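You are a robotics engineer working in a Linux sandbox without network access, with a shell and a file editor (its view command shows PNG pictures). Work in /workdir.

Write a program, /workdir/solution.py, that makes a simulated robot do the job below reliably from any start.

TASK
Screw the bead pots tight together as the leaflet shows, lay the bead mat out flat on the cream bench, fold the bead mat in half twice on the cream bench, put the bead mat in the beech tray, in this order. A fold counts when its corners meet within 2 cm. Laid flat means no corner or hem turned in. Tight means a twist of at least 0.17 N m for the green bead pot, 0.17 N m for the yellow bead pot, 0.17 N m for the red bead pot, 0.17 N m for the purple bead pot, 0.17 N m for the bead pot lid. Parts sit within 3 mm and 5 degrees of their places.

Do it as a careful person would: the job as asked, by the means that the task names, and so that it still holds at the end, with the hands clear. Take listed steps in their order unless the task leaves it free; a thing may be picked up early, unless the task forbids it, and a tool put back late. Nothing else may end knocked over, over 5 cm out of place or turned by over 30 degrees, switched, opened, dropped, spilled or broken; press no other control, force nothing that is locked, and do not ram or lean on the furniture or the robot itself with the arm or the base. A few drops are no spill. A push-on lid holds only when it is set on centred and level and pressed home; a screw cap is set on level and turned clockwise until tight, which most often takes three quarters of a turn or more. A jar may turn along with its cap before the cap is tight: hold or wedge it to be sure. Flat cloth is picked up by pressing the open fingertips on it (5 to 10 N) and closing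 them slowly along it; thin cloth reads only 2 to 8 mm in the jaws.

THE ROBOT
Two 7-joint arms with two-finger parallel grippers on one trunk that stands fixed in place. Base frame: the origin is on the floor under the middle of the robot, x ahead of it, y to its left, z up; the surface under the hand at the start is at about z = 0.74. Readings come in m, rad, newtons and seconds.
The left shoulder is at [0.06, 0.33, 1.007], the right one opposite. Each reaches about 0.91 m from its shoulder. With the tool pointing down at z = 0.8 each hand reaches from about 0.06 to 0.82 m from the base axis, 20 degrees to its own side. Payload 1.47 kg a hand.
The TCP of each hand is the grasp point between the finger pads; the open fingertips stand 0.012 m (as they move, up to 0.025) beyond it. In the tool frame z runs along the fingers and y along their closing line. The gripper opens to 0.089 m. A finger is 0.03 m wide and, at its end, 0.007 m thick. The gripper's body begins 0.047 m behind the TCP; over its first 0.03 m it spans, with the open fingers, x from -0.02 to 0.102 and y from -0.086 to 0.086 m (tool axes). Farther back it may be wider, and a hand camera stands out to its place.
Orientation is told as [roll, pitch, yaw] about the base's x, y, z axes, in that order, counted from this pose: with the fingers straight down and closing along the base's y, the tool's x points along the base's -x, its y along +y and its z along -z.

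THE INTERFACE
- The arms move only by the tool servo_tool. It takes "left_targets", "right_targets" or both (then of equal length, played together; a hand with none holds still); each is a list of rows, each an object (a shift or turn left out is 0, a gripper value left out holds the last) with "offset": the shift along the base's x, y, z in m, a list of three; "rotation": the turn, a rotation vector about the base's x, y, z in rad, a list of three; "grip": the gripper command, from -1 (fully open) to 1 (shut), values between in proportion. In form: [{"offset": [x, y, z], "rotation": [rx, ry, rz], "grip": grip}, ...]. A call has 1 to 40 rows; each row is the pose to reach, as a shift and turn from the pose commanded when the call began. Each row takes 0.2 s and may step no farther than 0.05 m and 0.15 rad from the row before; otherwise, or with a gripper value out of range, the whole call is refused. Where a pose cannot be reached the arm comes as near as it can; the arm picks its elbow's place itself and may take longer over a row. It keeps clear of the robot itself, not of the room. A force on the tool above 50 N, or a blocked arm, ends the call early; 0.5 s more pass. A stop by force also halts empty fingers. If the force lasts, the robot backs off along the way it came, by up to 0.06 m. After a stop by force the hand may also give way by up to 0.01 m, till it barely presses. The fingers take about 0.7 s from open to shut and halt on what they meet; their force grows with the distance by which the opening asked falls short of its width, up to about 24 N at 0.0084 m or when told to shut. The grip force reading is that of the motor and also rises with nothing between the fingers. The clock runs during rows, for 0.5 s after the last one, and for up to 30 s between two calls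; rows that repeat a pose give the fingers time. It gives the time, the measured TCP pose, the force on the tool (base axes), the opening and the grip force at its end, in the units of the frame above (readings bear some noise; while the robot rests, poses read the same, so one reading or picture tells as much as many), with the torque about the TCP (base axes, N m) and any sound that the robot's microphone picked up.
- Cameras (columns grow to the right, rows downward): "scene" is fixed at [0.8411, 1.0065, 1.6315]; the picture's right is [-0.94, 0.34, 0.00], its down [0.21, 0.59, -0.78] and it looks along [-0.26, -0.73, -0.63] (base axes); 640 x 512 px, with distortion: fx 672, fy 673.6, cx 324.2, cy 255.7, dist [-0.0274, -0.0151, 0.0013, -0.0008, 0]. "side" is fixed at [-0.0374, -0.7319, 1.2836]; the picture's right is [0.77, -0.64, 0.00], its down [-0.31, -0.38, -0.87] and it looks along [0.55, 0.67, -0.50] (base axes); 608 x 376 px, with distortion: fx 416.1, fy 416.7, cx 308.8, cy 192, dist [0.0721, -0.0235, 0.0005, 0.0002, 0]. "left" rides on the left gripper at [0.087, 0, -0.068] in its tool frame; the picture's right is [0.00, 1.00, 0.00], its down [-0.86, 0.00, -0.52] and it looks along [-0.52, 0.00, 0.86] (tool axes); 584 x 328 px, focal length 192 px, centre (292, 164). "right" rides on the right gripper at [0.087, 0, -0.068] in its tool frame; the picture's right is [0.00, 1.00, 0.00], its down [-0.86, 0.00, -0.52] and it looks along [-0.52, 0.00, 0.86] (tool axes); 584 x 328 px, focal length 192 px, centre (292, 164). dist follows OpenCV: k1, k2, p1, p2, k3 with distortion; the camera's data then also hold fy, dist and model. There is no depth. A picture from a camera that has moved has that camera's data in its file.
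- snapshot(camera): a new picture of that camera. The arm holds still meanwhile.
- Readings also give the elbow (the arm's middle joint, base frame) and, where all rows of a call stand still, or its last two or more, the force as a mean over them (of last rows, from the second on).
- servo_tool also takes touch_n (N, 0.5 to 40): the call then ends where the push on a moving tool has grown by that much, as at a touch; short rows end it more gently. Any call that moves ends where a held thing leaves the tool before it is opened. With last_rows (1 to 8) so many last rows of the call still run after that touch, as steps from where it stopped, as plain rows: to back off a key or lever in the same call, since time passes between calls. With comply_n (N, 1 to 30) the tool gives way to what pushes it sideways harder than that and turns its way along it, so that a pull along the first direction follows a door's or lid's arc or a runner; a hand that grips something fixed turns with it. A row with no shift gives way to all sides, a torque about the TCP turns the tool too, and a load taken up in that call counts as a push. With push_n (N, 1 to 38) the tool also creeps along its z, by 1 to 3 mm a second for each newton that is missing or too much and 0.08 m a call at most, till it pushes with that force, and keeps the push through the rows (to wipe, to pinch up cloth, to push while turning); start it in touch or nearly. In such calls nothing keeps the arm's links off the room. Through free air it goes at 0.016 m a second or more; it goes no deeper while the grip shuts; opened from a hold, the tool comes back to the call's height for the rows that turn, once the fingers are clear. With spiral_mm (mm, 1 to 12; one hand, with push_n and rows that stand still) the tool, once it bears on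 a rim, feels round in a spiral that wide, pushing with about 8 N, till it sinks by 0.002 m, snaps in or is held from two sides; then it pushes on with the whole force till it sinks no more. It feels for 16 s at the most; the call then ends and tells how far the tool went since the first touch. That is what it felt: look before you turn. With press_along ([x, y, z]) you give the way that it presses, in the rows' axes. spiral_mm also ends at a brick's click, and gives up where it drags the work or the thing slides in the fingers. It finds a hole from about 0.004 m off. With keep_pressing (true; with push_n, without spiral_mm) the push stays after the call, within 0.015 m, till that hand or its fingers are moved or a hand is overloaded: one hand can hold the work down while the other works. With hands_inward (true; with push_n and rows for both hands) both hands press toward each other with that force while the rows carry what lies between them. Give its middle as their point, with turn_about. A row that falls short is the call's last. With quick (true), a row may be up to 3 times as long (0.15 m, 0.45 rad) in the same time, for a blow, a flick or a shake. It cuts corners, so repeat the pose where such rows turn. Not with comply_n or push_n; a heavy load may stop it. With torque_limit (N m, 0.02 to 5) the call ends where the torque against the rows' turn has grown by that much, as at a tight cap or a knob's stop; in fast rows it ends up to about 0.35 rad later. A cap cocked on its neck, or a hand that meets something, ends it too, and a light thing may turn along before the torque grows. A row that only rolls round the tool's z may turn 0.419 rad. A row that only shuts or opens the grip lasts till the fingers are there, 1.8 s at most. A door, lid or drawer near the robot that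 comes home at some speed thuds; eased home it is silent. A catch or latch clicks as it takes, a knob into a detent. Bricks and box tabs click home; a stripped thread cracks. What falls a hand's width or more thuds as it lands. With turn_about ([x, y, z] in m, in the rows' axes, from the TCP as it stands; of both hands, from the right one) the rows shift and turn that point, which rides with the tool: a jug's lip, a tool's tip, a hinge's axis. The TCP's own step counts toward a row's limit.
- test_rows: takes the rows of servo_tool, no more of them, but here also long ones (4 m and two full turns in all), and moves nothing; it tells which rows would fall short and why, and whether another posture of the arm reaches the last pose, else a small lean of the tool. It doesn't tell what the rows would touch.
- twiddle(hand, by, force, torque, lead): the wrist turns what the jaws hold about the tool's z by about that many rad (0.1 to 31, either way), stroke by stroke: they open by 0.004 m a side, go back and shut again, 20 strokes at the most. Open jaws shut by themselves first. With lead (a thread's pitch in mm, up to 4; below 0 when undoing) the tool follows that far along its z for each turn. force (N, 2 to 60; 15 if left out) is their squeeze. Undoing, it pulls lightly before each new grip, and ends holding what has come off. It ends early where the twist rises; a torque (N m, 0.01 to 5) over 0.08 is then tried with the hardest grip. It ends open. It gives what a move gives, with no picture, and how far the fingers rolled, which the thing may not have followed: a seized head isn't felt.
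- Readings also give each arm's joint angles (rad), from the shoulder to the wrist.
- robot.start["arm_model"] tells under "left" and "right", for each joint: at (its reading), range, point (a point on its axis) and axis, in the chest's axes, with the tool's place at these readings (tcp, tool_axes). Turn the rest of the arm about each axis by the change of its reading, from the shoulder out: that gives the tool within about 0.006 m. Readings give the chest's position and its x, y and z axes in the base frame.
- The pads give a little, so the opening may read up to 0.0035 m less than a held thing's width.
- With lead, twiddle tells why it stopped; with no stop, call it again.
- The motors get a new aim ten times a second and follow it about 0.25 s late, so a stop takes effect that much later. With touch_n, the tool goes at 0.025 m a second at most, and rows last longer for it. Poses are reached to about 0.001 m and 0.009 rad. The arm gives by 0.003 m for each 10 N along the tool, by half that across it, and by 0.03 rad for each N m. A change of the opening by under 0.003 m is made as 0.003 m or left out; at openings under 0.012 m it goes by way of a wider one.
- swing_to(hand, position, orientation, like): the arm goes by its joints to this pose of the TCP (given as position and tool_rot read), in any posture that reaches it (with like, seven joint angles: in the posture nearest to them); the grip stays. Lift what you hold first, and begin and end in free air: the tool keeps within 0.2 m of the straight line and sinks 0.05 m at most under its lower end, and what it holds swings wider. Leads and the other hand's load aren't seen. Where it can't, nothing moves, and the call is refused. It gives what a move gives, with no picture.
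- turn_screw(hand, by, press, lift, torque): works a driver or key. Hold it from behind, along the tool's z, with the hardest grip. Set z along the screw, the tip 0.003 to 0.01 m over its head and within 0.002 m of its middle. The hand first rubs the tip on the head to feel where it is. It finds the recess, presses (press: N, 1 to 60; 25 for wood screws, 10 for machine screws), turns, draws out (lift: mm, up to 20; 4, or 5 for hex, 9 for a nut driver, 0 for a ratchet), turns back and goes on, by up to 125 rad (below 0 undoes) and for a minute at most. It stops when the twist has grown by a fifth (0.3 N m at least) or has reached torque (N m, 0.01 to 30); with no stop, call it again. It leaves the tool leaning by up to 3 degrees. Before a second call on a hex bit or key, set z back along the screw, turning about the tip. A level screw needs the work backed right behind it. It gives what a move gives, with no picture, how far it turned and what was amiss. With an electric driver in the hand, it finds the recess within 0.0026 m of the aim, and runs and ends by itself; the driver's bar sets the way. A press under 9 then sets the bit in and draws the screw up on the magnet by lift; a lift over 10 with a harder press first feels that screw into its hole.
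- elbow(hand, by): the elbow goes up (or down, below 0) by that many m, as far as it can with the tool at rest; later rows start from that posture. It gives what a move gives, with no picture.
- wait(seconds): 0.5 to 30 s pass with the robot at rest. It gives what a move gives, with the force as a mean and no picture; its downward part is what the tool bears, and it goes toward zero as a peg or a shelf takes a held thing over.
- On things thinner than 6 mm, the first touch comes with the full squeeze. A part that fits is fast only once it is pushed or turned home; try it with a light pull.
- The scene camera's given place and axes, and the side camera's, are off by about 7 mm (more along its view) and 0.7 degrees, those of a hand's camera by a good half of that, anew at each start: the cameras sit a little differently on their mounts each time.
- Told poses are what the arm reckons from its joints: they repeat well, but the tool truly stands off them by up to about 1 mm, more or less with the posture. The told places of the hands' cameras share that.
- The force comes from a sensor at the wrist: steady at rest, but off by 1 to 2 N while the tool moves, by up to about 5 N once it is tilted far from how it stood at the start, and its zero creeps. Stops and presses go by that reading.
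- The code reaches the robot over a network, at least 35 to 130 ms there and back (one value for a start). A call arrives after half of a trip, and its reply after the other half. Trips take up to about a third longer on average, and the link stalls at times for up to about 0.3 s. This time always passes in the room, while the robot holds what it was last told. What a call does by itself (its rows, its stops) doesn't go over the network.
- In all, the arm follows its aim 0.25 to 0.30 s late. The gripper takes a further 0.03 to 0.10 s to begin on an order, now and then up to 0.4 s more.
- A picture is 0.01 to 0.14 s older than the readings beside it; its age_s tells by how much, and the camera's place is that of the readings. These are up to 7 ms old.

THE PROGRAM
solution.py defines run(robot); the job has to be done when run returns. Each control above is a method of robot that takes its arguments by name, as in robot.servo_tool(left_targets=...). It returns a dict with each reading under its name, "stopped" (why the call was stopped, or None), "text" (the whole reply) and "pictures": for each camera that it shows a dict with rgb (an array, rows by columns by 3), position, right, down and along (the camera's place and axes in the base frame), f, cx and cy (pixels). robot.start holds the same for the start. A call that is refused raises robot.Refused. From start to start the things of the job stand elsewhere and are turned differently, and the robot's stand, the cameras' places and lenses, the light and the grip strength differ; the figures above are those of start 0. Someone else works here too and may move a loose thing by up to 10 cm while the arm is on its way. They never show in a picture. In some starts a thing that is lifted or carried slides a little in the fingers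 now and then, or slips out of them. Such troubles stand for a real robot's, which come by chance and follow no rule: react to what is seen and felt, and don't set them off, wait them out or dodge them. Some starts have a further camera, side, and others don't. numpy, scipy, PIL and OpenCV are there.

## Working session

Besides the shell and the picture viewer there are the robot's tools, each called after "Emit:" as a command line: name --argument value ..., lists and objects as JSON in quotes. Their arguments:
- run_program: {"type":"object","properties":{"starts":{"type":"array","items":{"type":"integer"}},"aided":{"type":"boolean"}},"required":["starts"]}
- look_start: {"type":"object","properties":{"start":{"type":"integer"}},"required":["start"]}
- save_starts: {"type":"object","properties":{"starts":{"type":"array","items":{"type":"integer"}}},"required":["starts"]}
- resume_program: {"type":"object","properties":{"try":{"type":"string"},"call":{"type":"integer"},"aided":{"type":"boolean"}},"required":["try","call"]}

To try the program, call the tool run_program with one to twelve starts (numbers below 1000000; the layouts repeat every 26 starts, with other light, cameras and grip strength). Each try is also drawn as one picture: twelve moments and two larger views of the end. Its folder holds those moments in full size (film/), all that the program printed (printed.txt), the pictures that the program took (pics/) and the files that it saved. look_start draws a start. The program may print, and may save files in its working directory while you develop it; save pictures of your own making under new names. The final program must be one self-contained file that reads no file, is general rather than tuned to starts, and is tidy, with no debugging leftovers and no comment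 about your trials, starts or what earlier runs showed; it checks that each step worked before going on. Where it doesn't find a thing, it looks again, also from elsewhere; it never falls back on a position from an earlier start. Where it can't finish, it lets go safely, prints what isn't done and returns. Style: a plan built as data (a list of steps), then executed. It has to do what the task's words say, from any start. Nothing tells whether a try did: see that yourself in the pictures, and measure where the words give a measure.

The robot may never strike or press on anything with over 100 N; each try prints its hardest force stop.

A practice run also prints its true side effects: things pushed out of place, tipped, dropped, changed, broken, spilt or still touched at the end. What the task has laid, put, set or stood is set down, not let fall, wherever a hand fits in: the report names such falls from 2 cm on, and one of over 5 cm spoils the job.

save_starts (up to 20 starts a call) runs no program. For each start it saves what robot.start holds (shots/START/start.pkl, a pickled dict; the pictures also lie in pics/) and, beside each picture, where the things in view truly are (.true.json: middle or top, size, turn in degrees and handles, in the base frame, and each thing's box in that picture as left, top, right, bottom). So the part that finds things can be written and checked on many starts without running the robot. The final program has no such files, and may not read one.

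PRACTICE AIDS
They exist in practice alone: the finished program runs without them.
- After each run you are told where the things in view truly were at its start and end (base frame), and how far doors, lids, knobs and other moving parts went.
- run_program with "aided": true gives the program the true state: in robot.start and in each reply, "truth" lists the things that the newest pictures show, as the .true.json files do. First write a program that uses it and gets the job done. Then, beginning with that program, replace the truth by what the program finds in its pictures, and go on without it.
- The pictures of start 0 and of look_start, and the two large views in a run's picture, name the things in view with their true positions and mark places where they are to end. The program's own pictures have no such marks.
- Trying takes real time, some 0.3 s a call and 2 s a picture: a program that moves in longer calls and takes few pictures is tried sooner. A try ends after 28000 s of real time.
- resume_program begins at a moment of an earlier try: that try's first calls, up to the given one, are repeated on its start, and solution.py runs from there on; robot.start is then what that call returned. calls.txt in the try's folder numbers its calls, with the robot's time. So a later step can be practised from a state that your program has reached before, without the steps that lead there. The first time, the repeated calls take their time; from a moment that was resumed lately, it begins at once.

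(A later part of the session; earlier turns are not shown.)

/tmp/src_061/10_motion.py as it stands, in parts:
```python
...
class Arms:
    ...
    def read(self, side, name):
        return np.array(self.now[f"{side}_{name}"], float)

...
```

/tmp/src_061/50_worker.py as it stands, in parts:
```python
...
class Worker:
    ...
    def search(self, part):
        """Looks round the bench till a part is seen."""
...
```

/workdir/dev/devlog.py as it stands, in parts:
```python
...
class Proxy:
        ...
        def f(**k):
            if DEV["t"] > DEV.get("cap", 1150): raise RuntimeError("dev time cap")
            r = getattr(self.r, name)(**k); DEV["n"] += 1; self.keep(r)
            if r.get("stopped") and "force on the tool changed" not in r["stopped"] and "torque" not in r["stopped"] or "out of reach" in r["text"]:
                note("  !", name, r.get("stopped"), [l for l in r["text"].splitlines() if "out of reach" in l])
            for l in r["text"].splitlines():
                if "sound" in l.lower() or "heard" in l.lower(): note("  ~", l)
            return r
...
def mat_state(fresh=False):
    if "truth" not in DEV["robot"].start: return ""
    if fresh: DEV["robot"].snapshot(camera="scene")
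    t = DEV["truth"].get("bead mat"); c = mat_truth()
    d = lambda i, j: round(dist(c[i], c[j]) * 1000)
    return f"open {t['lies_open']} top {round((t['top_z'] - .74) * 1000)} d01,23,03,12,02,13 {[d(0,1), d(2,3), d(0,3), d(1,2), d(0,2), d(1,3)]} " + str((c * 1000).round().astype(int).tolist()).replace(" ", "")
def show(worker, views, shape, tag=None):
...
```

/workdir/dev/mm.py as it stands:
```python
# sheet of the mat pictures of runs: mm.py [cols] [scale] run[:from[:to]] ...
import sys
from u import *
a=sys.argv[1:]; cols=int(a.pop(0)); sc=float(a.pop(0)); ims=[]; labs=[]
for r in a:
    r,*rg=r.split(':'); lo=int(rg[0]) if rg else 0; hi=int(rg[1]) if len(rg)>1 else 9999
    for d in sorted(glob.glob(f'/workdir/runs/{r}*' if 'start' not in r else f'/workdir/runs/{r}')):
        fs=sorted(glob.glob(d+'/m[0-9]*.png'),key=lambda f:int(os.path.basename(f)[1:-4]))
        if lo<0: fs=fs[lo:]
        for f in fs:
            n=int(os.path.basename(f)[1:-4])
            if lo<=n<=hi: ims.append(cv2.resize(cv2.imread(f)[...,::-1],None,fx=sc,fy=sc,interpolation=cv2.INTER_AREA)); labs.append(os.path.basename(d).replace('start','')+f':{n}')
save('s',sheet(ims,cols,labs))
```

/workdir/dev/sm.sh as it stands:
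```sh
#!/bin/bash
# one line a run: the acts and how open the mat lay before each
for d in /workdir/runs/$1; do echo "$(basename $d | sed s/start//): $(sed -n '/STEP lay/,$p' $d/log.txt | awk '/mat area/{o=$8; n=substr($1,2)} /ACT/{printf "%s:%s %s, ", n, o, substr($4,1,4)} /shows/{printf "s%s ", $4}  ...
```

Emit:
run_program --starts '[26,27,28,29,30,31,32,33,35,36,44,47]' --aided true

```text
start 26: the program ran to its end; ended at 1152 s after 668 calls; force stops 0; side effects: bm mat is still touched; picture: runs/062_start26/film.png
truly, at the start (base frame, m): blue bead pot middle [0.578, 0.153, 0.756], turned 87.0 degrees; green bead pot middle [0.674, -0.043, 0.756], turned 127.0 degrees; yellow bead pot middle [0.494, 0.053, 0.756], turned -48.0 degrees; red bead pot middle [0.559, -0.067, 0.756], turned -78.0 degrees; purple bead pot middle [0.683, -0.25, 0.756], turned 137.0 degrees; bead pot lid middle [0.775, 0.319, 0.747], turned 41.0 degrees; bead mat middle [0.519, 0.259, 0.76], its own corners [[0.529, 0.393, 0.741], [0.552, 0.29, 0.741], [0.532, 0.222, 0.785], [0.523, 0.31, 0.795]], 25% lying open; cream bench top [0.637, -0.04, 0.74], turned -90.0 degrees; beech tray top [0.488, -0.334, 0.745], turned -86.0 degrees; beech tray middle [0.488, -0.334, 0.752], turned -86.0 degrees
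truly, at the end (base frame, m): blue bead pot middle [0.716, 0.396, 0.756], turned 17.0 degrees; green bead pot middle [0.716, 0.396, 0.782], turned 64.0 degrees; yellow bead pot middle [0.716, 0.396, 0.808], turned -111.0 degrees; red bead pot middle [0.716, 0.396, 0.834], turned -140.0 degrees; purple bead pot middle [0.716, 0.396, 0.86], turned 84.0 degrees; bead pot lid middle [0.716, 0.396, 0.877], turned -20.0 degrees; bead mat middle [0.514, 0.017, 0.747], its own corners [[0.539, 0.193, 0.753], [0.48, -0.113, 0.741], [0.447, -0.125, 0.742], [0.538, 0.199, 0.765]], 36% lying open; cream bench top [0.637, -0.04, 0.74], turned -90.0 degrees; beech tray top [0.488, -0.332, 0.745], turned -86.0 degrees; beech tray middle [0.488, -0.332, 0.752], turned -86.0 degrees; bead pot leaflet middle [0.831, -0.04, 0.873], turned -90.0 degrees
Laying the bead mat out again: the edge of the bead mat could not be taken.
RuntimeError: dev time cap

start 27: the program ran to its end; ended at 1155 s after 707 calls; force stops 0; side effects: none; picture: runs/062_start27/film.png
truly, at the start (base frame, m): blue bead pot middle [0.68, 0.045, 0.756], turned 33.0 degrees; green bead pot middle [0.55, -0.114, 0.756], turned 75.0 degrees; yellow bead pot middle [0.698, -0.042, 0.756], turned 26.0 degrees; red bead pot middle [0.708, -0.189, 0.756], turned -26.0 degrees; purple bead pot middle [0.742, -0.351, 0.756], turned -1.0 degrees; bead pot lid middle [0.685, 0.227, 0.747], turned 114.0 degrees; bead mat middle [0.5, 0.12, 0.758], its own corners [[0.559, 0.247, 0.741], [0.541, 0.131, 0.741], [0.497, 0.084, 0.777], [0.529, 0.149, 0.784]], 28% lying open; cream bench top [0.687, -0.14, 0.74], turned -90.0 degrees; beech tray top [0.556, -0.384, 0.745], turned -85.0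 degrees; beech tray middle [0.556, -0.384, 0.752], turned -85.0 degrees
truly, at the end (base frame, m): blue bead pot middle [0.72, 0.331, 0.756], turned -58.0 degrees; green bead pot middle [0.72, 0.331, 0.782], turned -12.0 degrees; yellow bead pot middle [0.72, 0.331, 0.808], turned -56.0 degrees; red bead pot middle [0.72, 0.331, 0.834], turned -90.0 degrees; purple bead pot middle [0.72, 0.331, 0.86], turned -23.0 degrees; bead pot lid middle [0.72, 0.331, 0.877], turned 49.0 degrees; bead mat middle [0.618, -0.016, 0.747], its own corners [[0.496, -0.114, 0.741], [0.658, 0.169, 0.757], [0.545, 0.023, 0.741], [0.637, -0.178, 0.755]], 43% lying open; cream bench top [0.687, -0.14, 0.74], turned -90.0 degrees; beech tray top [0.556, -0.385, 0.745], turned -85.0 degrees; beech tray middle [0.556, -0.385, 0.752], turned -85.0 degrees; bead pot leaflet middle [0.881, -0.14, 0.873], turned -90.0 degrees
Laying the bead mat out again: the corners of the fold do not meet.
RuntimeError: dev time cap

start 28: the program ran to its end; ended at 1151 s after 673 calls; force stops 0; side effects: none; picture: runs/062_start28/film.png
truly, at the start (base frame, m): blue bead pot middle [0.668, 0.109, 0.756], turned 114.0 degrees; green bead pot middle [0.621, -0.128, 0.756], turned 78.0 degrees; yellow bead pot middle [0.643, 0.021, 0.756], turned -63.0 degrees; red bead pot middle [0.664, 0.211, 0.756], turned -163.0 degrees; purple bead pot middle [0.708, -0.067, 0.756], turned -142.0 degrees; bead pot lid middle [0.889, 0.181, 0.747], turned 157.0 degrees; bead mat middle [0.476, 0.213, 0.756], its own corners [[0.436, 0.335, 0.76], [0.511, 0.237, 0.75], [0.395, 0.079, 0.746], [0.574, 0.27, 0.741]], 35% lying open; cream bench top [0.687, -0.09, 0.74], turned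 -90.0 degrees; beech tray top [0.605, -0.342, 0.745], turned -82.0 degrees; beech tray middle [0.605, -0.342, 0.752], turned -82.0 degrees
truly, at the end (base frame, m): blue bead pot middle [0.72, 0.346, 0.756], turned 48.0 degrees; green bead pot middle [0.72, 0.346, 0.782], turned 27.0 degrees; yellow bead pot middle [0.72, 0.346, 0.808], turned -135.0 degrees; red bead pot middle [0.72, 0.346, 0.834], turned 120.0 degrees; purple bead pot middle [0.72, 0.346, 0.86], turned 162.0 degrees; bead pot lid middle [0.72, 0.346, 0.877], turned 76.0 degrees; bead mat middle [0.554, -0.027, 0.748], its own corners [[0.507, 0.079, 0.741], [0.475, -0.081, 0.741], [0.509, 0.062, 0.755], [0.492, 0.074, 0.751]], 30% lying open; cream bench top [0.687, -0.09, 0.74], turned -90.0 degrees; beech tray top [0.605, -0.339, 0.745], turned -82.0 degrees; bead pot leaflet middle [0.868, -0.098, 0.873], turned -90.0 degrees; beech tray middle [0.605, -0.339, 0.752], turned -82.0 degrees
Laying the bead mat out again: the corners of the fold do not meet.
RuntimeError: dev time cap

start 29: the program ran to its end; ended at 1151 s after 621 calls; force stops 0; side effects: none; picture: runs/062_start29/film.png
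truly, at the start (base frame, m): blue bead pot middle [0.586, -0.075, 0.756], turned -98.0 degrees; green bead pot middle [0.694, -0.182, 0.756], turned -168.0 degrees; yellow bead pot middle [0.716, -0.08, 0.756], turned 20.0 degrees; red bead pot middle [0.596, -0.255, 0.756], turned -42.0 degrees; purple bead pot middle [0.69, -0.378, 0.756], turned -164.0 degrees; bead pot lid middle [0.71, 0.155, 0.747], turned -143.0 degrees; bead mat middle [0.479, 0.052, 0.755], its own corners [[0.543, 0.172, 0.741], [0.522, 0.071, 0.741], [0.475, 0.009, 0.767], [0.555, 0.026, 0.741]], 28% lying open; cream bench top [0.687, -0.19, 0.74], turned -90.0 degrees; beech tray top [0.642, -0.579, 0.745], turned -73.0 degrees; beech tray middle [0.642, -0.579, 0.752], turned -73.0 degrees
truly, at the end (base frame, m): blue bead pot middle [0.773, 0.023, 0.765], turned 43.0 degrees; green bead pot middle [0.755, 0.042, 0.765], turned 43.0 degrees; yellow bead pot middle [0.737, 0.061, 0.765], turned -137.0 degrees; red bead pot middle [0.719, 0.081, 0.765], turned -137.0 degrees; purple bead pot middle [0.701, 0.1, 0.765], turned -137.0 degrees; bead pot lid middle [0.689, 0.112, 0.765], turned -137.0 degrees; bead mat middle [0.5, -0.023, 0.746], its own corners [[0.401, 0.156, 0.741], [0.417, -0.172, 0.741], [0.474, -0.167, 0.744], [0.648, 0.12, 0.75]], 75% lying open; cream bench top [0.687, -0.19, 0.74], turned -90.0 degrees; beech tray top [0.642, -0.579, 0.745], turned -73.0 degrees; bead pot leaflet middle [0.883, -0.192, 0.873], turned -91.0 degrees
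POTS FAILED no hand can get at the blue bead pot
RuntimeError: dev time cap

start 30: the program ran to its end; ended at 1152 s after 710 calls; force stops 0; side effects: bm mat is still touched; picture: runs/062_start30/film.png
truly, at the start (base frame, m): blue bead pot middle [0.572, 0.007, 0.756], turned 175.0 degrees; green bead pot middle [0.719, -0.16, 0.756], turned -52.0 degrees; yellow bead pot middle [0.727, -0.063, 0.756], turned -70.0 degrees; red bead pot middle [0.604, 0.11, 0.756], turned 15.0 degrees; purple bead pot middle [0.552, -0.066, 0.756], turned 10.0 degrees; bead pot lid middle [0.767, 0.317, 0.747], turned 141.0 degrees; bead mat middle [0.5, 0.252, 0.756], its own corners [[0.497, 0.38, 0.765], [0.536, 0.26, 0.755], [0.409, 0.133, 0.781], [0.587, 0.322, 0.741]], 34% lying open; cream bench top [0.687, -0.04, 0.74], turned -90.0 degrees; beech tray top [0.586, -0.394, 0.745], turned -72.0 degrees
truly, at the end (base frame, m): blue bead pot middle [0.689, 0.507, 0.756], turned 105.0 degrees; green bead pot middle [0.689, 0.507, 0.782], turned -52.0 degrees; yellow bead pot middle [0.689, 0.507, 0.808], turned -144.0 degrees; red bead pot middle [0.689, 0.507, 0.834], turned -56.0 degrees; purple bead pot middle [0.689, 0.507, 0.86], turned 15.0 degrees; bead pot lid middle [0.689, 0.507, 0.877], turned 67.0 degrees; bead mat middle [0.529, -0.009, 0.742], its own corners [[0.649, -0.19, 0.741], [0.643, 0.163, 0.747], [0.408, 0.166, 0.744], [0.411, -0.181, 0.741]], 95% lying open; cream bench top [0.687, -0.04, 0.74], turned -90.0 degrees; beech tray top [0.586, -0.392, 0.745], turned -72.0 degrees; beech tray middle [0.586, -0.392, 0.752], turned -72.0 degrees; bead pot leaflet middle [0.881, -0.04, 0.873], turned -90.0 degrees
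Laying the bead mat out again: the corners of the fold do not meet.
RuntimeError: dev time cap

start 31: the program ran to its end; ended at 1157 s after 669 calls; force stops 0; side effects: bm mat is still touched; picture: runs/062_start31/film.png
truly, at the start (base frame, m): blue bead pot middle [0.638, 0.153, 0.756], turned -109.0 degrees; green bead pot middle [0.578, -0.086, 0.756], turned -146.0 degrees; yellow bead pot middle [0.689, 0.062, 0.756], turned -84.0 degrees; red bead pot middle [0.68, -0.05, 0.756], turned 56.0 degrees; purple bead pot middle [0.627, -0.207, 0.756], turned 16.0 degrees; bead pot lid middle [0.676, 0.235, 0.747], turned -96.0 degrees; bead mat middle [0.501, 0.263, 0.758], its own corners [[0.486, 0.387, 0.765], [0.543, 0.294, 0.741], [0.506, 0.221, 0.778], [0.516, 0.294, 0.783]], 24% lying open; cream bench top [0.687, -0.04, 0.74], turned -90.0 degrees; beech tray top [0.54, -0.404, 0.745], turned -82.0 degrees
truly, at the end (base frame, m): blue bead pot middle [0.7, 0.502, 0.756], turned 111.0 degrees; green bead pot middle [0.7, 0.502, 0.782], turned 80.0 degrees; yellow bead pot middle [0.7, 0.502, 0.808], turned 176.0 degrees; red bead pot middle [0.7, 0.502, 0.834], turned -56.0 degrees; purple bead pot middle [0.7, 0.502, 0.86], turned -63.0 degrees; bead pot lid middle [0.7, 0.502, 0.877], turned 135.0 degrees; bead mat middle [0.596, -0.093, 0.764], its own corners [[0.501, -0.175, 0.785], [0.532, -0.052, 0.741], [0.645, 0.076, 0.75], [0.543, -0.085, 0.749]], 26% lying open; cream bench top [0.687, -0.04, 0.74], turned -90.0 degrees; beech tray top [0.54, -0.404, 0.745], turned -82.0 degrees; beech tray middle [0.54, -0.404, 0.752], turned -82.0 degrees; bead pot leaflet middle [0.863, -0.074, 0.873], turned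 -95.0 degrees
Laying the bead mat out again: the corners of the fold do not meet.
RuntimeError: dev time cap

start 32: the program ran to its end; ended at 1151 s after 682 calls; force stops 0; side effects: none; picture: runs/062_start32/film.png
truly, at the start (base frame, m): blue bead pot middle [0.617, 0.024, 0.756], turned -98.0 degrees; green bead pot middle [0.53, -0.075, 0.756], turned -45.0 degrees; yellow bead pot middle [0.623, 0.273, 0.756], turned -58.0 degrees; red bead pot middle [0.6, 0.109, 0.756], turned -76.0 degrees; purple bead pot middle [0.619, -0.123, 0.756], turned -105.0 degrees; bead pot lid middle [0.51, 0.072, 0.747], turned -37.0 degrees; bead mat middle [0.411, 0.301, 0.756], its own corners [[0.393, 0.424, 0.759], [0.455, 0.324, 0.745], [0.415, 0.253, 0.768], [0.493, 0.348, 0.741]], 28% lying open; cream bench top [0.587, -0.04, 0.74], turned -90.0 degrees; beech tray top [0.518, -0.37, 0.745], turned -101.0 degrees; bead pot leaflet middle [0.781, -0.04, 0.873], turned -90.0 degrees
truly, at the end (base frame, m): blue bead pot middle [0.702, 0.499, 0.756], turned -179.0 degrees; green bead pot middle [0.702, 0.499, 0.782], turned -117.0 degrees; yellow bead pot middle [0.702, 0.499, 0.808], turned -152.0 degrees; red bead pot middle [0.702, 0.499, 0.834], turned -175.0 degrees; purple bead pot middle [0.702, 0.499, 0.86], turned -178.0 degrees; bead pot lid middle [0.702, 0.499, 0.877], turned -139.0 degrees; bead mat middle [0.512, -0.113, 0.747], its own corners [[0.433, -0.267, 0.751], [0.47, 0.064, 0.754], [0.474, 0.07, 0.741], [0.44, -0.27, 0.747]], 50% lying open; cream bench top [0.587, -0.04, 0.74], turned -90.0 degrees; beech tray top [0.518, -0.369, 0.745], turned -101.0 degrees; beech tray middle [0.518, -0.369, 0.752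], turned -101.0 degrees; bead pot leaflet middle [0.781, -0.04, 0.873], turned -90.0 degrees
Laying the bead mat out again: the corners of the fold do not meet.
RuntimeError: dev time cap

start 33: the program ran to its end; ended at 1151 s after 653 calls; force stops 0; side effects: bm mat is still touched; picture: runs/062_start33/film.png
truly, at the start (base frame, m): blue bead pot middle [0.53, -0.156, 0.756], turned -96.0 degrees; green bead pot middle [0.562, -0.325, 0.756], turned -161.0 degrees; yellow bead pot middle [0.413, -0.141, 0.756], turned -90.0 degrees; red bead pot middle [0.503, 0.036, 0.756], turned 82.0 degrees; purple bead pot middle [0.409, -0.246, 0.756], turned -166.0 degrees; bead pot lid middle [0.516, 0.122, 0.747], turned 47.0 degrees; bead mat middle [0.337, 0.106, 0.757], its own corners [[0.37, 0.243, 0.743], [0.377, 0.114, 0.741], [0.332, 0.056, 0.763], [0.417, 0.148, 0.741]], 30% lying open; cream bench top [0.537, -0.19, 0.74], turned -90.0 degrees; beech tray top [0.437, -0.53, 0.745], turned -95.0 degrees; beech tray middle [0.437, -0.53, 0.752], turned -95.0 degrees; bead pot leaflet middle [0.728, -0.174, 0.873], turned -89.0 degrees
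truly, at the end (base frame, m): blue bead pot middle [0.72, 0.352, 0.756], turned -168.0 degrees; green bead pot middle [0.72, 0.352, 0.782], turned 148.0 degrees; yellow bead pot middle [0.72, 0.352, 0.808], turned -159.0 degrees; red bead pot middle [0.72, 0.352, 0.834], turned 3.0 degrees; purple bead pot middle [0.72, 0.352, 0.86], turned 109.0 degrees; bead pot lid middle [0.72, 0.352, 0.877], turned -27.0 degrees; bead mat middle [0.354, 0.215, 0.904], its own corners [[0.285, 0.279, 0.789], [0.315, 0.146, 0.925], [0.351, 0.335, 0.93], [0.373, 0.322, 0.977]], 25% lying open; cream bench top [0.537, -0.19, 0.74], turned -90.0 degrees; beech tray top [0.437, -0.53, 0.745], turned -95.0 degrees
Laying the bead mat out again: the corners of the fold do not meet.
Laying the bead mat out again: the corners of the fold do not meet.
RuntimeError: dev time cap

start 35: the program ran to its end; ended at 1151 s after 682 calls; force stops 0; side effects: bm mat is still touched; picture: runs/062_start35/film.png
truly, at the start (base frame, m): blue bead pot middle [0.425, -0.175, 0.756], turned 51.0 degrees; green bead pot middle [0.513, -0.191, 0.756], turned 8.0 degrees; yellow bead pot middle [0.471, -0.054, 0.756], turned -159.0 degrees; red bead pot middle [0.667, 0.096, 0.756], turned 70.0 degrees; purple bead pot middle [0.432, -0.357, 0.756], turned -14.0 degrees; bead pot lid middle [0.515, 0.062, 0.747], turned -54.0 degrees; bead mat middle [0.379, 0.093, 0.76], its own corners [[0.369, 0.213, 0.755], [0.418, 0.101, 0.753], [0.361, 0.038, 0.789], [0.461, 0.13, 0.741]], 25% lying open; cream bench top [0.537, -0.19, 0.74], turned -90.0 degrees; beech tray top [0.433, -0.57, 0.745], turned -98.0 degrees; beech tray middle [0.433, -0.57, 0.752], turned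 -98.0 degrees; bead pot leaflet middle [0.721, -0.222, 0.873], turned -92.0 degrees
truly, at the end (base frame, m): blue bead pot middle [0.705, 0.336, 0.756], turned 45.0 degrees; green bead pot middle [0.705, 0.336, 0.782], turned 16.0 degrees; yellow bead pot middle [0.705, 0.336, 0.808], turned -137.0 degrees; red bead pot middle [0.705, 0.336, 0.834], turned 67.0 degrees; purple bead pot middle [0.705, 0.336, 0.86], turned -9.0 degrees; bead pot lid middle [0.705, 0.336, 0.877], turned -18.0 degrees; bead mat middle [0.361, 0.005, 0.923], its own corners [[0.337, 0.171, 0.828], [0.364, -0.144, 0.828], [0.312, -0.129, 0.994], [0.321, 0.142, 0.98]], 27% lying open; cream bench top [0.537, -0.19, 0.74], turned -90.0 degrees; beech tray top [0.433, -0.57, 0.745], turned -98.0 degrees; bead pot leaflet middle [0.721, -0.222, 0.873], turned -92.0 degrees
Laying the bead mat out again: the corners of the fold do not meet.
Laying the bead mat out again: the corners of the fold do not meet.
RuntimeError: dev time cap

start 36: the program ran to its end; ended at 1150 s after 652 calls; force stops 0; side effects: bm mat is still touched; picture: runs/062_start36/film.png
truly, at the start (base frame, m): blue bead pot middle [0.644, -0.106, 0.756], turned -37.0 degrees; green bead pot middle [0.678, -0.223, 0.756], turned 81.0 degrees; yellow bead pot middle [0.686, 0.257, 0.756], turned 150.0 degrees; red bead pot middle [0.647, 0.007, 0.756], turned 18.0 degrees; purple bead pot middle [0.516, -0.186, 0.756], turned 60.0 degrees; bead pot lid middle [0.564, 0.093, 0.747], turned -89.0 degrees; bead mat middle [0.418, 0.153, 0.76], its own corners [[0.392, 0.271, 0.764], [0.462, 0.17, 0.745], [0.427, 0.089, 0.791], [0.422, 0.212, 0.769]], 23% lying open; cream bench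 top [0.637, -0.09, 0.74], turned -90.0 degrees; beech tray top [0.614, -0.438, 0.745], turned -84.0 degrees; bead pot leaflet middle [0.828, -0.077, 0.873], turned -92.0 degrees
truly, at the end (base frame, m): blue bead pot middle [0.729, 0.387, 0.756], turned -85.0 degrees; green bead pot middle [0.729, 0.387, 0.782], turned 67.0 degrees; yellow bead pot middle [0.729, 0.387, 0.808], turned 122.0 degrees; red bead pot middle [0.729, 0.387, 0.834], turned -29.0 degrees; purple bead pot middle [0.729, 0.387, 0.86], turned 14.0 degrees; bead pot lid middle [0.729, 0.387, 0.877], turned -93.0 degrees; bead mat middle [0.402, -0.012, 0.919], its own corners [[0.415, -0.086, 0.957], [0.444, 0.112, 0.985], [0.449, 0.124, 0.844], [0.423, -0.127, 0.848]], 24% lying open; cream bench top [0.637, -0.09, 0.74], turned -90.0 degrees; beech tray top [0.613, -0.437, 0.745], turned -84.0 degrees; bead pot leaflet middle [0.828, -0.077, 0.873], turned -92.0 degrees
Laying the bead mat out again: the corners of the fold do not meet.
RuntimeError: dev time cap

start 44: the program ran to its end; ended at 948 s after 540 calls; force stops 0; side effects: bm mat on the floor; picture: runs/062_start44/film.png
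truly, at the start (base frame, m): blue bead pot middle [0.522, 0.714, 0.756], turned -55.0 degrees; green bead pot middle [0.495, 0.56, 0.756], turned -172.0 degrees; yellow bead pot middle [0.574, 0.608, 0.756], turned 93.0 degrees; red bead pot middle [0.412, 0.455, 0.756], turned 64.0 degrees; purple bead pot middle [0.568, 0.362, 0.756], turned 25.0 degrees; bead pot lid middle [0.608, 0.702, 0.747], turned 17.0 degrees; bead mat middle [0.363, 0.722, 0.757], its own corners [[0.408, 0.85, 0.773], [0.404, 0.736, 0.741], [0.349, 0.687, 0.772], [0.43, 0.74, 0.741]], 28% lying open; cream bench top [0.537, 0.41, 0.74], turned -90.0 degrees; beech tray top [0.479, 0.02, 0.745], turned -109.0 degrees; beech tray middle [0.479, 0.02, 0.752], turned -109.0 degrees
truly, at the end (base frame, m): blue bead pot middle [0.295, 0.943, 0.756], turned -136.0 degrees; green bead pot middle [0.295, 0.943, 0.782], turned 113.0 degrees; yellow bead pot middle [0.295, 0.943, 0.808], turned 10.0 degrees; red bead pot middle [0.295, 0.943, 0.834], turned -18.0 degrees; purple bead pot middle [0.295, 0.943, 0.86], turned -49.0 degrees; bead pot lid middle [0.295, 0.943, 0.877], turned -2.0 degrees; bead mat middle [0.291, 0.428, 0.009], its own corners [[0.231, 0.268, 0.016], [0.47, 0.412, 0.001], [0.331, 0.592, 0.001], [0.234, 0.446, 0.001]], 57% lying open; cream bench top [0.537, 0.41, 0.74], turned -90.0 degrees; beech tray top [0.479, 0.02, 0.745], turned -109.0 degrees; beech tray middle [0.479, 0.02, 0.752], turned -109.0 degrees; bead pot leaflet middle [0.731, 0.41, 0.873], turned -90.0 degrees
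Stopped: the bead mat is nowhere to be seen. Not done: lay the bead mat out flat; fold the bead mat once; fold the bead mat again; put the bead mat in the tray.

start 47: the program ran to its end; ended at 778 s after 491 calls; force stops 0; side effects: none; picture: runs/062_start47/film.png
truly, at the start (base frame, m): blue bead pot middle [0.663, 0.072, 0.756], turned -95.0 degrees; green bead pot middle [0.473, -0.177, 0.756], turned 129.0 degrees; yellow bead pot middle [0.538, -0.016, 0.756], turned -122.0 degrees; red bead pot middle [0.535, -0.095, 0.756], turned -175.0 degrees; purple bead pot middle [0.445, -0.268, 0.756], turned -125.0 degrees; bead pot lid middle [0.572, 0.185, 0.747], turned 130.0 degrees; bead mat middle [0.347, 0.117, 0.758], its own corners [[0.339, 0.246, 0.761], [0.391, 0.145, 0.741], [0.361, 0.063, 0.775], [0.383, 0.177, 0.741]], 26% lying open; cream bench top [0.537, -0.19, 0.74], turned -90.0 degrees; beech tray top [0.519, -0.578, 0.745], turned -86.0 degrees; bead pot leaflet middle [0.727, -0.205, 0.873], turned -89.0 degrees
truly, at the end (base frame, m): blue bead pot middle [0.723, 0.36, 0.756], turned 137.0 degrees; green bead pot middle [0.723, 0.36, 0.782], turned 43.0 degrees; yellow bead pot middle [0.723, 0.36, 0.808], turned 151.0 degrees; red bead pot middle [0.723, 0.36, 0.834], turned 110.0 degrees; purple bead pot middle [0.723, 0.36, 0.86], turned 173.0 degrees; bead pot lid middle [0.723, 0.36, 0.877], turned 83.0 degrees; bead mat middle [0.513, -0.555, 0.75], its own corners [[0.446, -0.467, 0.746], [0.451, -0.495, 0.756], [0.46, -0.472, 0.76], [0.446, -0.468, 0.756]], 27% lying open; cream bench top [0.537, -0.19, 0.74], turned -90.0 degrees; beech tray top [0.518, -0.572, 0.745], turned -88.0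 degrees; beech tray middle [0.518, -0.572, 0.752], turned -88.0 degrees; bead pot leaflet middle [0.727, -0.205, 0.873], turned -89.0 degrees
The job is done.
```

```bash
cd /workdir/dev; ./sm.sh '062_*' | cut -c1-900; for d in /workdir/runs/062_*; do echo -n "$(grep 'STEP lay' $d/log.txt | head -1 | cut -d' ' -f2) "; done
```

```text
062_26: 285:0.28 diag, [0.37] 323:0.57 hem, [0.26] 348:0.64 diag, [0.33] 382:0.55 hem, [0.29] 407:0.53 diag, [0.38] s0.356 s0.203 445:0.56 hem, [0.28] 478:0.91 smoo, r r 489:0.98 hem, [0.27] 512:0.95 smoo, 523:1.0 FLAT 545:GAP8 567:0.49 diag, [0.33] 602:0.32 hem, [0.25] 628:0.35 diag, [0.32] 662:0.35 hem, <    if DEV["t"] > DEV.get("cap", 1150): > <RuntimeError: dev time cap> end 0.35 1151s]
062_27: 278:0.28 diag, [0.36] s0.412 s0.17 313:0.61 hem, [0.28] 344:0.91 smoo, r r 355:0.98 hem, [0.27] 379:0.98 smoo, 390:1.0 FLAT 412:GAP9 441:GAP165 446:0.29 diag, [0.26] 488:0.29 diag, r r r r r r r r r r r r r r r r r r r r r r r r r r r r r r r r r r r r r r r r r r r r r r r r r r r r r r r r r r r r r r r <setback the bead mat stays bunched up> 568:0.26 diag, [0.29] 607:0.39 diag, r r r r r r r r r r r r r r r r r r r r r r r r r r r r r r r r r r r r [0.30] 677:0.43 hem, [0.29] 704:0.43 diag, <    if DEV["t"] > DEV.get("cap", 1150): > <RuntimeError: dev time cap> end 0.43 1154s]
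062_28: 289:0.35 diag, [0.28] 325:0.35 hem, [0.29] s0.194 s0.482 353:0.6 hem, [0.26] 383:0.85 diag, r [0.36] s0.218 s0.22 419:0.56 hem, [0.25] 450:0.8 hem, [0.27] 475:0.93 smoo, 486:0.99 brus, 496:0.99 FLAT 518:GAP9 547:GAP145 552:0.28 diag, [0.38] s0.324 s0.216 587:0.56 hem, [0.26] 616:0.97 smoo, r r 629:0.98 FLAT 651:GAP20 r r r <    if DEV["t"] > DEV.get("cap", 1150): > <RuntimeError: dev time cap> end 0.49 1151s]
062_29: 375:0.28 diag, [0.37] s0.524 s0.18 409:0.44 hem, [0.26] 440:0.8 hem, slip <setback the bead mat slipped from the fi> 458:0.47 diag, [0.36] s0.381 s0.174 504:0.53 hem, [0.25] 532:0.71 hem, slip [0.29] 556:0.45 diag, [0.38] r s0.206 s0.268 592:0.56 hem, [0.28] <    if DEV["t"] > DEV.get("cap", 1150): > <RuntimeError: dev time cap> end 0.56 1151s]
062_30: 388:0.34 diag, [0.38] s0.352 s0.172 425:0.51 hem, [0.26] 458:0.96 hem, [0.27] 483:0.98 FLAT 505:GAP20 r 535:GAP125 540:0.3 diag, r [0.38] 577:0.54 hem, [0.27] 604:0.99 brus, 614:1.0 hem, [0.29] 641:0.93 brus, 651:0.94 scra, [0.25] 671:0.7 hem, [0.27] 694:0.94 brus, 704:0.95 hem, <    if DEV["t"] > DEV.get("cap", 1150): > <RuntimeError: dev time cap> end 0.95 1151s]
062_31: 282:0.24 diag, [0.33] 315:0.26 hem, [0.24] 346:0.57 hem, [0.25] 370:0.57 diag, [0.38] 410:0.49 hem, [0.29] 443:0.86 brus, 453:0.8 hem, [0.29] slip <setback the bead mat slipped from the fi> r 485:0.39 diag, r [0.34] 521:0.45 hem, r [0.27] 555:0.75 hem, [0.27] 579:0.97 FLAT 601:GAP19 r r 632:GAP34 r tray-0.006 656:GAP39 659:0.29 fetc, <    if DEV["t"] > DEV.get("cap", 1150): > <RuntimeError: dev time cap> end 0.29 1157s]
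062_32: 271:0.28 diag, [0.35] 307:0.39 hem, [0.24] 336:0.85 brus, 347:0.94 scra, [0.25] 367:0.58 diag, [0.37] s0.399 s0.161 400:0.57 hem, [0.28] 440:0.72 hem, [0.27] 463:0.95 smoo, 474:0.98 FLAT 496:GAP9 525:GAP126 530:0.3 diag, [0.37] s0.195 s0.389 566:0.48 hem, [0.26] 600:0.71 hem, [0.29] 629:0.74 hem, [0.27] 652:0.91 smoo, 663:0.99 FLAT <    if DEV["t"] > DEV.get("cap", 1150): > <RuntimeError: dev time cap> end 0.99 1150s]
062_33: 282:0.3 diag, [0.35] 319:0.59 hem, [0.26] 345:0.96 smoo, 356:0.96 smoo, 368:0.99 FLAT 389:GAP12 415:GAP127 420:0.3 diag, <setback the bead mat stays bunched up> 447:0.33 diag, <setback the bead mat stays bunched up> 466:0.28 diag, [0.33] s0.419 s0.221 504:0.43 hem, [0.29] 535:0.97 FLAT 556:GAP24 582:GAP159 587:0.3 diag, <setback the bead mat stays bunched up> 606:0.3 diag, <setback the bead mat stays bunched up> 625:0.29 diag, r <    if DEV["t"] > DEV.get("cap", 1150): > <RuntimeError: dev time cap> end 0.26 1151s]
062_35: 248:0.25 diag, [0.30] 284:0.5 hem, [0.29] 319:0.79 hem, [0.27] 342:0.92 smoo, 353:0.97 smoo, 364:1.0 FLAT 385:GAP25 388:0.49 diag, r [0.37] 424:0.5 hem, [0.25] 450:0.9 brus, 460:0.98 scra, [0.26] 481:0.68 hem, [0.29] 508:0.97 smoo, 520:0.99 FLAT 541:GAP22 544:0.5 diag, r [0.37] 583:0.51 hem, [0.27] 613:0.6 hem, [0.29] 634:0.71 hem, [0.27] 659:0.95 brus, r 670:0.97 scra, <    if DEV["t"] > DEV.get("cap", 1150): > <RuntimeError: dev time cap> end 0.97 1151s]
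062_36: 270:0.23 diag, [0.31] 305:0.52 hem, r [0.29] 338:0.88 hem, r [0.27] 362:0.94 brus, 372:0.95 FLAT 394:GAP13 423:GAP152 428:0.29 diag, <setback the bead mat could not be pinche> 461:0.31 diag, [0.30] s0.255 s0.18 494:0.56 hem, [0.28] 524:0.48 diag, [0.36] s0.142 s0.412 559:0.55 hem, [0.24] 588:0.69 hem, slip [0.24] 619:0.79 hem, [0.23] 643:0.79 hem, <    if DEV["t"] > DEV.get("cap", 1150): > <RuntimeError: dev time cap> end 0.79 1150s]
062_44: 260:0.28 diag, r [0.36] s0.28 s0.109 297:0.49 hem, r [0.29] 338:0.35 diag, <setback the bead mat could not be pinche> 373:0.52 diag, r r <setback a hand cannot get at the bead ma> 394:0.35 diag, r [0.37] 438:0.35 diag, r slip <setback the bead mat slipped from the fi> 466:0.35 hem, [0.29] s0.19 s0.749 491:0.58 hem, [0.26] r <! servo_tool stopped in row 2 (left hand> end 0.57 947s]
062_47: 303:0.26 diag, [0.35] 340:0.64 hem, [0.27] 368:0.95 brus, 379:0.97 scra, [0.26] 401:0.72 hem, [0.26] 423:0.97 FLAT 444:GAP12 468:GAP18 r r r tray-0.007 489:GAP30 end 0.27 778s]
376s] 361s] 361s] 619s] 542s] 370s] 345s] 353s] 314s] 334s] 337s] 408s] 
```

```bash
cd /workdir/dev; for d in /workdir/runs/062_*; do echo "== $(basename $d)"; grep -E 'folded\?|scooped|\] end |SETBACK|turned 0.[5-8]+ open|in tray' $d/log.txt | sed -E 's/^\[([0-9]+) [0-9]+s\]/\1/; s/ +/ /g; s/, /,/g; s/d01,23,03,12,02,13 //; s/\[\[.*//; s/SETBACK the/SB/' | cut -c1-140; done
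```

```text
== 062_start26
545 folded? [2.9 4.8] 0.5 8 GAP 8
553 end [ 0.456 -0.2473] [ 0.57 -0.2493] depth 0.0165 held 0.0331 open 0.5 top 31 [337,336,8,8,340,332] 
560 scooped right 0.0 [-0.4 -2. 1.5] open 0.49 top 34 [332,330,8,7,334,328] 
560 SB edge of the bead mat could not be taken
== 062_start27
412 folded? [-1.7 5.4] 0.502 12 GAP 9
420 end [ 0.508 -0.2973] [ 0.614 -0.2953] depth 0.0136 held 0.0314 open 0.49 top 33 [335,340,6,9,341,334] 
427 scooped right 0.0023 [0. 0.4 3.2] open 0.49 top 36 [335,341,6,8,342,334] 
429 turned 0.65 open 0.29 top 36 [65,165,7,104,164,66] 
441 folded? [22. 38.] 0.286 36 GAP 165
441 SB corners of the fold do not meet
== 062_start28
518 folded? [-1.1 5.3] 0.499 5 GAP 9
526 end [ 0.517 -0.2651] [ 0.635 -0.2551] depth 0.0163 held 0.0281 open 0.5 top 31 [345,344,9,7,347,342] 
533 scooped right 0.0032 [ 1. -0.7 1.3] open 0.49 top 56 [345,345,47,8,347,343] 
535 turned 0.5 open 0.29 top 51 [143,35,137,8,146,37] 
547 folded? [22.9 17.6] 0.276 16 GAP 145
547 SB corners of the fold do not meet
651 folded? [0.2 4.1] 0.502 7 GAP 20
659 end [ 0.513 -0.2631] [ 0.633 -0.2591] depth 0.0162 held 0.0299 open 0.49 top 34 [348,340,20,15,345,343] 
667 scooped right 0.0019 [ 1.4 -0.3 1.4] open 0.48 top 39 [337,332,20,12,337,333] 
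669 turned 0.5 open 0.3 top 97 [159,100,18,122,111,152] 
== 062_start29
== 062_start30
505 folded? [3.5 7.5] 0.51 10 GAP 20
513 end [ 0.5295 -0.3226] [ 0.6415 -0.3006] depth 0.022 held 0.0309 open 0.5 top 38 [349,343,2,20,344,348] 
521 scooped right 0.0023 [ 1.2 1.2 -0.4] open 0.5 top 37 [344,345,2,12,347,341] 
523 turned 0.8 open 0.3 top 54 [46,123,3,93,125,46] 
535 folded? [30.3 21.4] 0.284 22 GAP 125
535 SB corners of the fold do not meet
== 062_start31
601 folded? [3.3 4.9] 0.5 10 GAP 19
609 end [ 0.506 -0.3141] [ 0.63 -0.3081] depth 0.0117 held 0.0275 open 0.51 top 32 [337,349,19,19,347,339] 
617 scooped right 0.0025 [ 0.1 -0.4 4.3] open 0.5 top 41 [334,338,18,19,344,328] 
619 turned 0.8 open 0.27 top 44 [46,27,29,20,49,20] 
632 folded? [ 7.5 11.6] 0.274 8 GAP 34
649 scooped right 0.0036 [ 0.5 -1.4 1.4] open 0.27 top 21 [28,26,12,20,33,17] 
656 in tray -0.0059
656 folded? [21.6 2.3] 0.279 7 GAP 39
656 SB corners of the fold do not meet
== 062_start32
496 folded? [11.4 2.4] 0.513 7 GAP 9
504 end [ 0.4339 -0.2681] [ 0.5519 -0.2921] depth 0.0162 held 0.0253 open 0.5 top 34 [338,337,9,8,339,336] 
512 scooped right 0.0023 [-0.2 1.3 0.1] open 0.49 top 39 [340,329,8,16,330,340] 
514 turned 0.5 open 0.3 top 41 [111,18,8,97,21,107] 
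525 folded? [35.3 34.6] 0.298 31 GAP 126
525 SB corners of the fold do not meet
== 062_start33
389 folded? [13.3 8.3] 0.522 7 GAP 12
395 end [ 0.345 -0.4354] [ 0.463 -0.4494] depth 0.0183 held 0.0259 open 0.5 top 32 [340,338,8,12,342,337] 
401 scooped right 0.0024 [-0.9 0.9 -0.6] open 0.49 top 40 [336,337,6,32,340,334] 
403 turned 0.8 open 0.3 top 44 [30,107,8,88,108,32] 
415 folded? [18.1 45.6] 0.294 40 GAP 127
415 SB corners of the fold do not meet
556 folded? [12.7 7.3] 0.521 8 GAP 24
562 end [ 0.347 -0.4354] [ 0.469 -0.4474] depth 0.0172 held 0.027 open 0.51 top 32 [340,329,19,24,341,328] 
568 scooped right 0.002 [-1.2 0.9 -1.9] open 0.5 top 43 [338,329,19,24,342,326] 
570 turned 0.8 open 0.3 top 42 [159,22,18,148,30,150] 
582 folded? [40.2 26.2] 0.293 22 GAP 159
582 SB corners of the fold do not meet
== 062_start35
385 folded? [24.2 7.5] 0.531 11 GAP 25
385 SB corners of the fold do not meet
541 folded? [22. 10.2] 0.532 12 GAP 22
541 SB corners of the fold do not meet
== 062_start36
394 folded? [2.9 4.3] 0.508 7 GAP 13
402 end [ 0.502 -0.3616] [ 0.622 -0.3576] depth 0.019 held 0.0327 open 0.5 top 32 [338,338,5,13,341,335] 
409 scooped right 0.0024 [ 0.1 -0.4 2.7] open 0.49 top 39 [331,339,5,11,342,328] 
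411 turned 0.8 open 0.29 top 39 [48,148,4,115,151,46] 
423 folded? [24.7 21.6] 0.283 22 GAP 152
423 SB corners of the fold do not meet
== 062_start44
== 062_start47
444 folded? [3.9 7.2] 0.507 6 GAP 12
450 end [ 0.415 -0.4952] [ 0.533 -0.4972] depth 0.0182 held 0.0293 open 0.5 top 31 [339,336,10,12,337,339] 
456 scooped right 0.0023 [-2. 2.7 2.7] open 0.47 top 34 [318,318,10,8,319,318] 
458 turned 0.8 open 0.26 top 54 [76,56,10,28,60,75] 
468 folded? [6.9 9.2] 0.269 9 GAP 18
480 scooped right 0.0021 [-2. 2.4 1.8] open 0.26 top 19 [17,13,8,14,18,14] 
489 in tray -0.0071
489 folded? [12.3 4.5] 0.266 6 GAP 30
```

```bash
cd /workdir/dev; rm -f /workdir/view/s.png; python3 - <<'EOF'
import cv2, glob, re, numpy as np
ims=[]
for d in sorted(glob.glob('/workdir/runs/062_*')):
    L=open(d+'/log.txt').read()
    m=re.findall(r'\[(\d+) \d+s\] closeup',L)
    if m:
        im=cv2.imread(f'{d}/m{int(m[0]):03d}.png'); im=cv2.resize(im,None,fx=.8,fy=.8); cv2.putText(im,d[-2:],(3,15),0,.6,(0,255,255),2); ims.append(im)
while len(ims)%3: ims.append(ims[0]*0)
cv2.imwrite('/workdir/view/s.png',np.vstack([np.hstack(ims[i:i+3]) for i in range(0,len(ims),3)]))
EOF
grep -h ' tray \[' /workdir/runs/062_*/log.txt | sed -E 's/ +/ /g' | cut -c1-90 | head -14
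```

```text
[526 861s] tray [ 0.488 -0.334] 0.07 [0.488, -0.334, 0.752] -86.0
[393 598s] tray [ 0.556 -0.384] 0.07 [0.556, -0.384, 0.752] -85.0
[499 803s] tray [ 0.605 -0.341] 0.14 [0.605, -0.342, 0.752] -82.0
[632 1077s] tray [ 0.605 -0.341] 0.14 [0.605, -0.341, 0.752] -82.0
[486 737s] tray [ 0.585 -0.394] 0.314 [0.586, -0.394, 0.752] -72.0
[582 988s] tray [ 0.54 -0.404] 0.14 [0.54, -0.404, 0.752] -82.0
[635 1090s] tray [ 0.54 -0.404] 0.14 [0.54, -0.404, 0.752] -82.0
[477 764s] tray [ 0.516 -0.371] -0.192 [0.518, -0.37, 0.752] -101.0
[666 1115s] tray [ 0.518 -0.369] -0.209 [0.518, -0.369, 0.752] -101.0
[371 548s] tray [ 0.437 -0.528] -0.087 [0.437, -0.53, 0.752] -95.0
[538 894s] tray [ 0.437 -0.528] -0.087 [0.437, -0.53, 0.752] -95.0
[367 544s] tray [ 0.431 -0.57 ] -0.157 [0.433, -0.57, 0.752] -98.0
[523 835s] tray [ 0.431 -0.57 ] -0.157 [0.433, -0.57, 0.752] -98.0
[375 552s] tray [ 0.612 -0.436] 0.105 [0.614, -0.438, 0.752] -84.0
```

View /workdir/view/s.png

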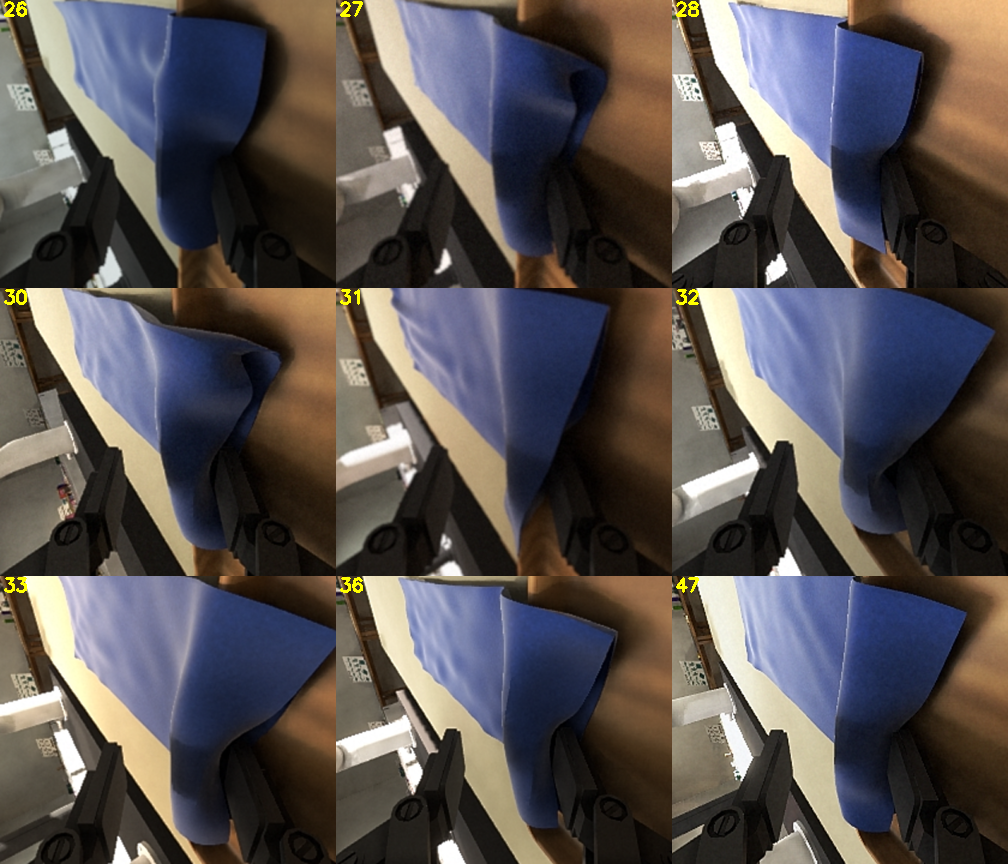

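```bash
cd /workdir/dev; cat > f1.py <<'EOF'
import re, glob, sys, json, numpy as np
for d in sorted(glob.glob('/workdir/runs/'+sys.argv[1])):
    L=open(d+'/log.txt').read().splitlines(); last=None; flat=None
    for i,l in enumerate(L):
        m=re.search(r'(\[\[.*\]\])',l)
        if 'mat area' in l and m: last=np.array(json.loads(m.group(1)),float); 
        if 'pinched' in l and 'left' in l and 'right' in l: flat=last; pin=re.findall(r'\(([\d.]+),',l)
        if ' tray [' in l: ty=l.split()[-1]
        if 'folded?' in l and np.linalg.norm(last[0]-last[1])>250:
            c=last; f=flat
            near=np.argsort(f[:,0])[:2]; far=np.argsort(f[:,0])[2:]
            nl,nr=near[np.argsort(-f[near,1])]; fl,fr=far[np.argsort(-f[far,1])]
            u=(f[nl]+f[fl]-f[nr]-f[fr])[:2]; u/=np.linalg.norm(u); v=np.array([u[1],-u[0]])
            print(d[-7:], l.split()[0], 'tray',ty,'flat: shear',(np.array([(f[fl]-f[nl])[:2]@u,(f[fr]-f[nr])[:2]@u])).round(),'w',np.array([(f[fl]-f[nl])[:2]@v,(f[fr]-f[nr])[:2]@v]).round(),'ang',round(np.degrees(np.arctan2(u[1],u[0]))-90),
                  '| top-bottom L',(c[fl]-c[nl]).astype(int),'R',(c[fr]-c[nr]).astype(int), pin)
EOF
python3 f1.py '062_*'; rm -f /workdir/view/s.png; python3 mm.py 4 0.62 062_start35:364:390 062_start35:520:545 062_start33:535:558 062_start30:483:507 062_start31:579:603 062_start28:629:653
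```

```text
start26 [545 tray -86.0 flat: shear [ 1. -0.] w [252. 253.] ang 0 | top-bottom L [6 5 3] R [-7  3 -3] ['0.0024', '0.0024']
start27 [412 tray -85.0 flat: shear [ 2. -3.] w [252. 256.] ang -5 | top-bottom L [ 5 -1 -4] R [ 7 -5 -3] ['0.0023', '0.0023']
start28 [518 tray -82.0 flat: shear [-10.  -1.] w [254. 249.] ang -4 | top-bottom L [ 5 -2 -5] R [ 8 -2 -4] ['0.0032', '0.0024']
start28 [651 tray -82.0 flat: shear [-0. -1.] w [245. 256.] ang -6 | top-bottom L [ 16   5 -10] R [ 10  -3 -11] ['0.0024', '0.0024']
start30 [505 tray -72.0 flat: shear [-1. 13.] w [255. 250.] ang 1 | top-bottom L [ 1 -1 -1] R [ 13   7 -13] ['0.0023', '0.0023']
start31 [601 tray -82.0 flat: shear [-8.  3.] w [240. 254.] ang 2 | top-bottom L [-16 -11   0] R [  8   1 -17] ['0.0025', '0.0025']
start32 [496 tray -101.0 flat: shear [-9.  5.] w [254. 252.] ang 4 | top-bottom L [9 1 0] R [ 8  1 -1] ['0.0023', '0.0023']
start33 [389 tray -95.0 flat: shear [-1. -1.] w [255. 245.] ang -6 | top-bottom L [ 6 -4 -3] R [ 8 -2 -9] ['0.0024', '0.0024']
start33 [556 tray -95.0 flat: shear [7. 3.] w [249. 248.] ang -2 | top-bottom L [-13  13  -6] R [  7   0 -23] ['0.0024', '0.0024']
start35 [385 tray -98.0 flat: shear [-5. -8.] w [252. 251.] ang 1 | top-bottom L [ 2 -4 -4] R [  8  -1 -24] ['0.0024', '0.0024']
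start35 [541 tray -98.0 flat: shear [ -6. -11.] w [246. 250.] ang 0 | top-bottom L [ 6 -2  0] R [ -1   5 -21] ['0.0024', '0.0024']
start36 [394 tray -84.0 flat: shear [-7.  4.] w [239. 251.] ang -2 | top-bottom L [ 4 -3  0] R [10 -3 -8] ['0.0024', '0.0024']
start47 [444 tray -86.0 flat: shear [-4. -3.] w [242. 255.] ang 0 | top-bottom L [  1   0 -10] R [  6  -2 -10] ['0.0023', '0.0023']
```

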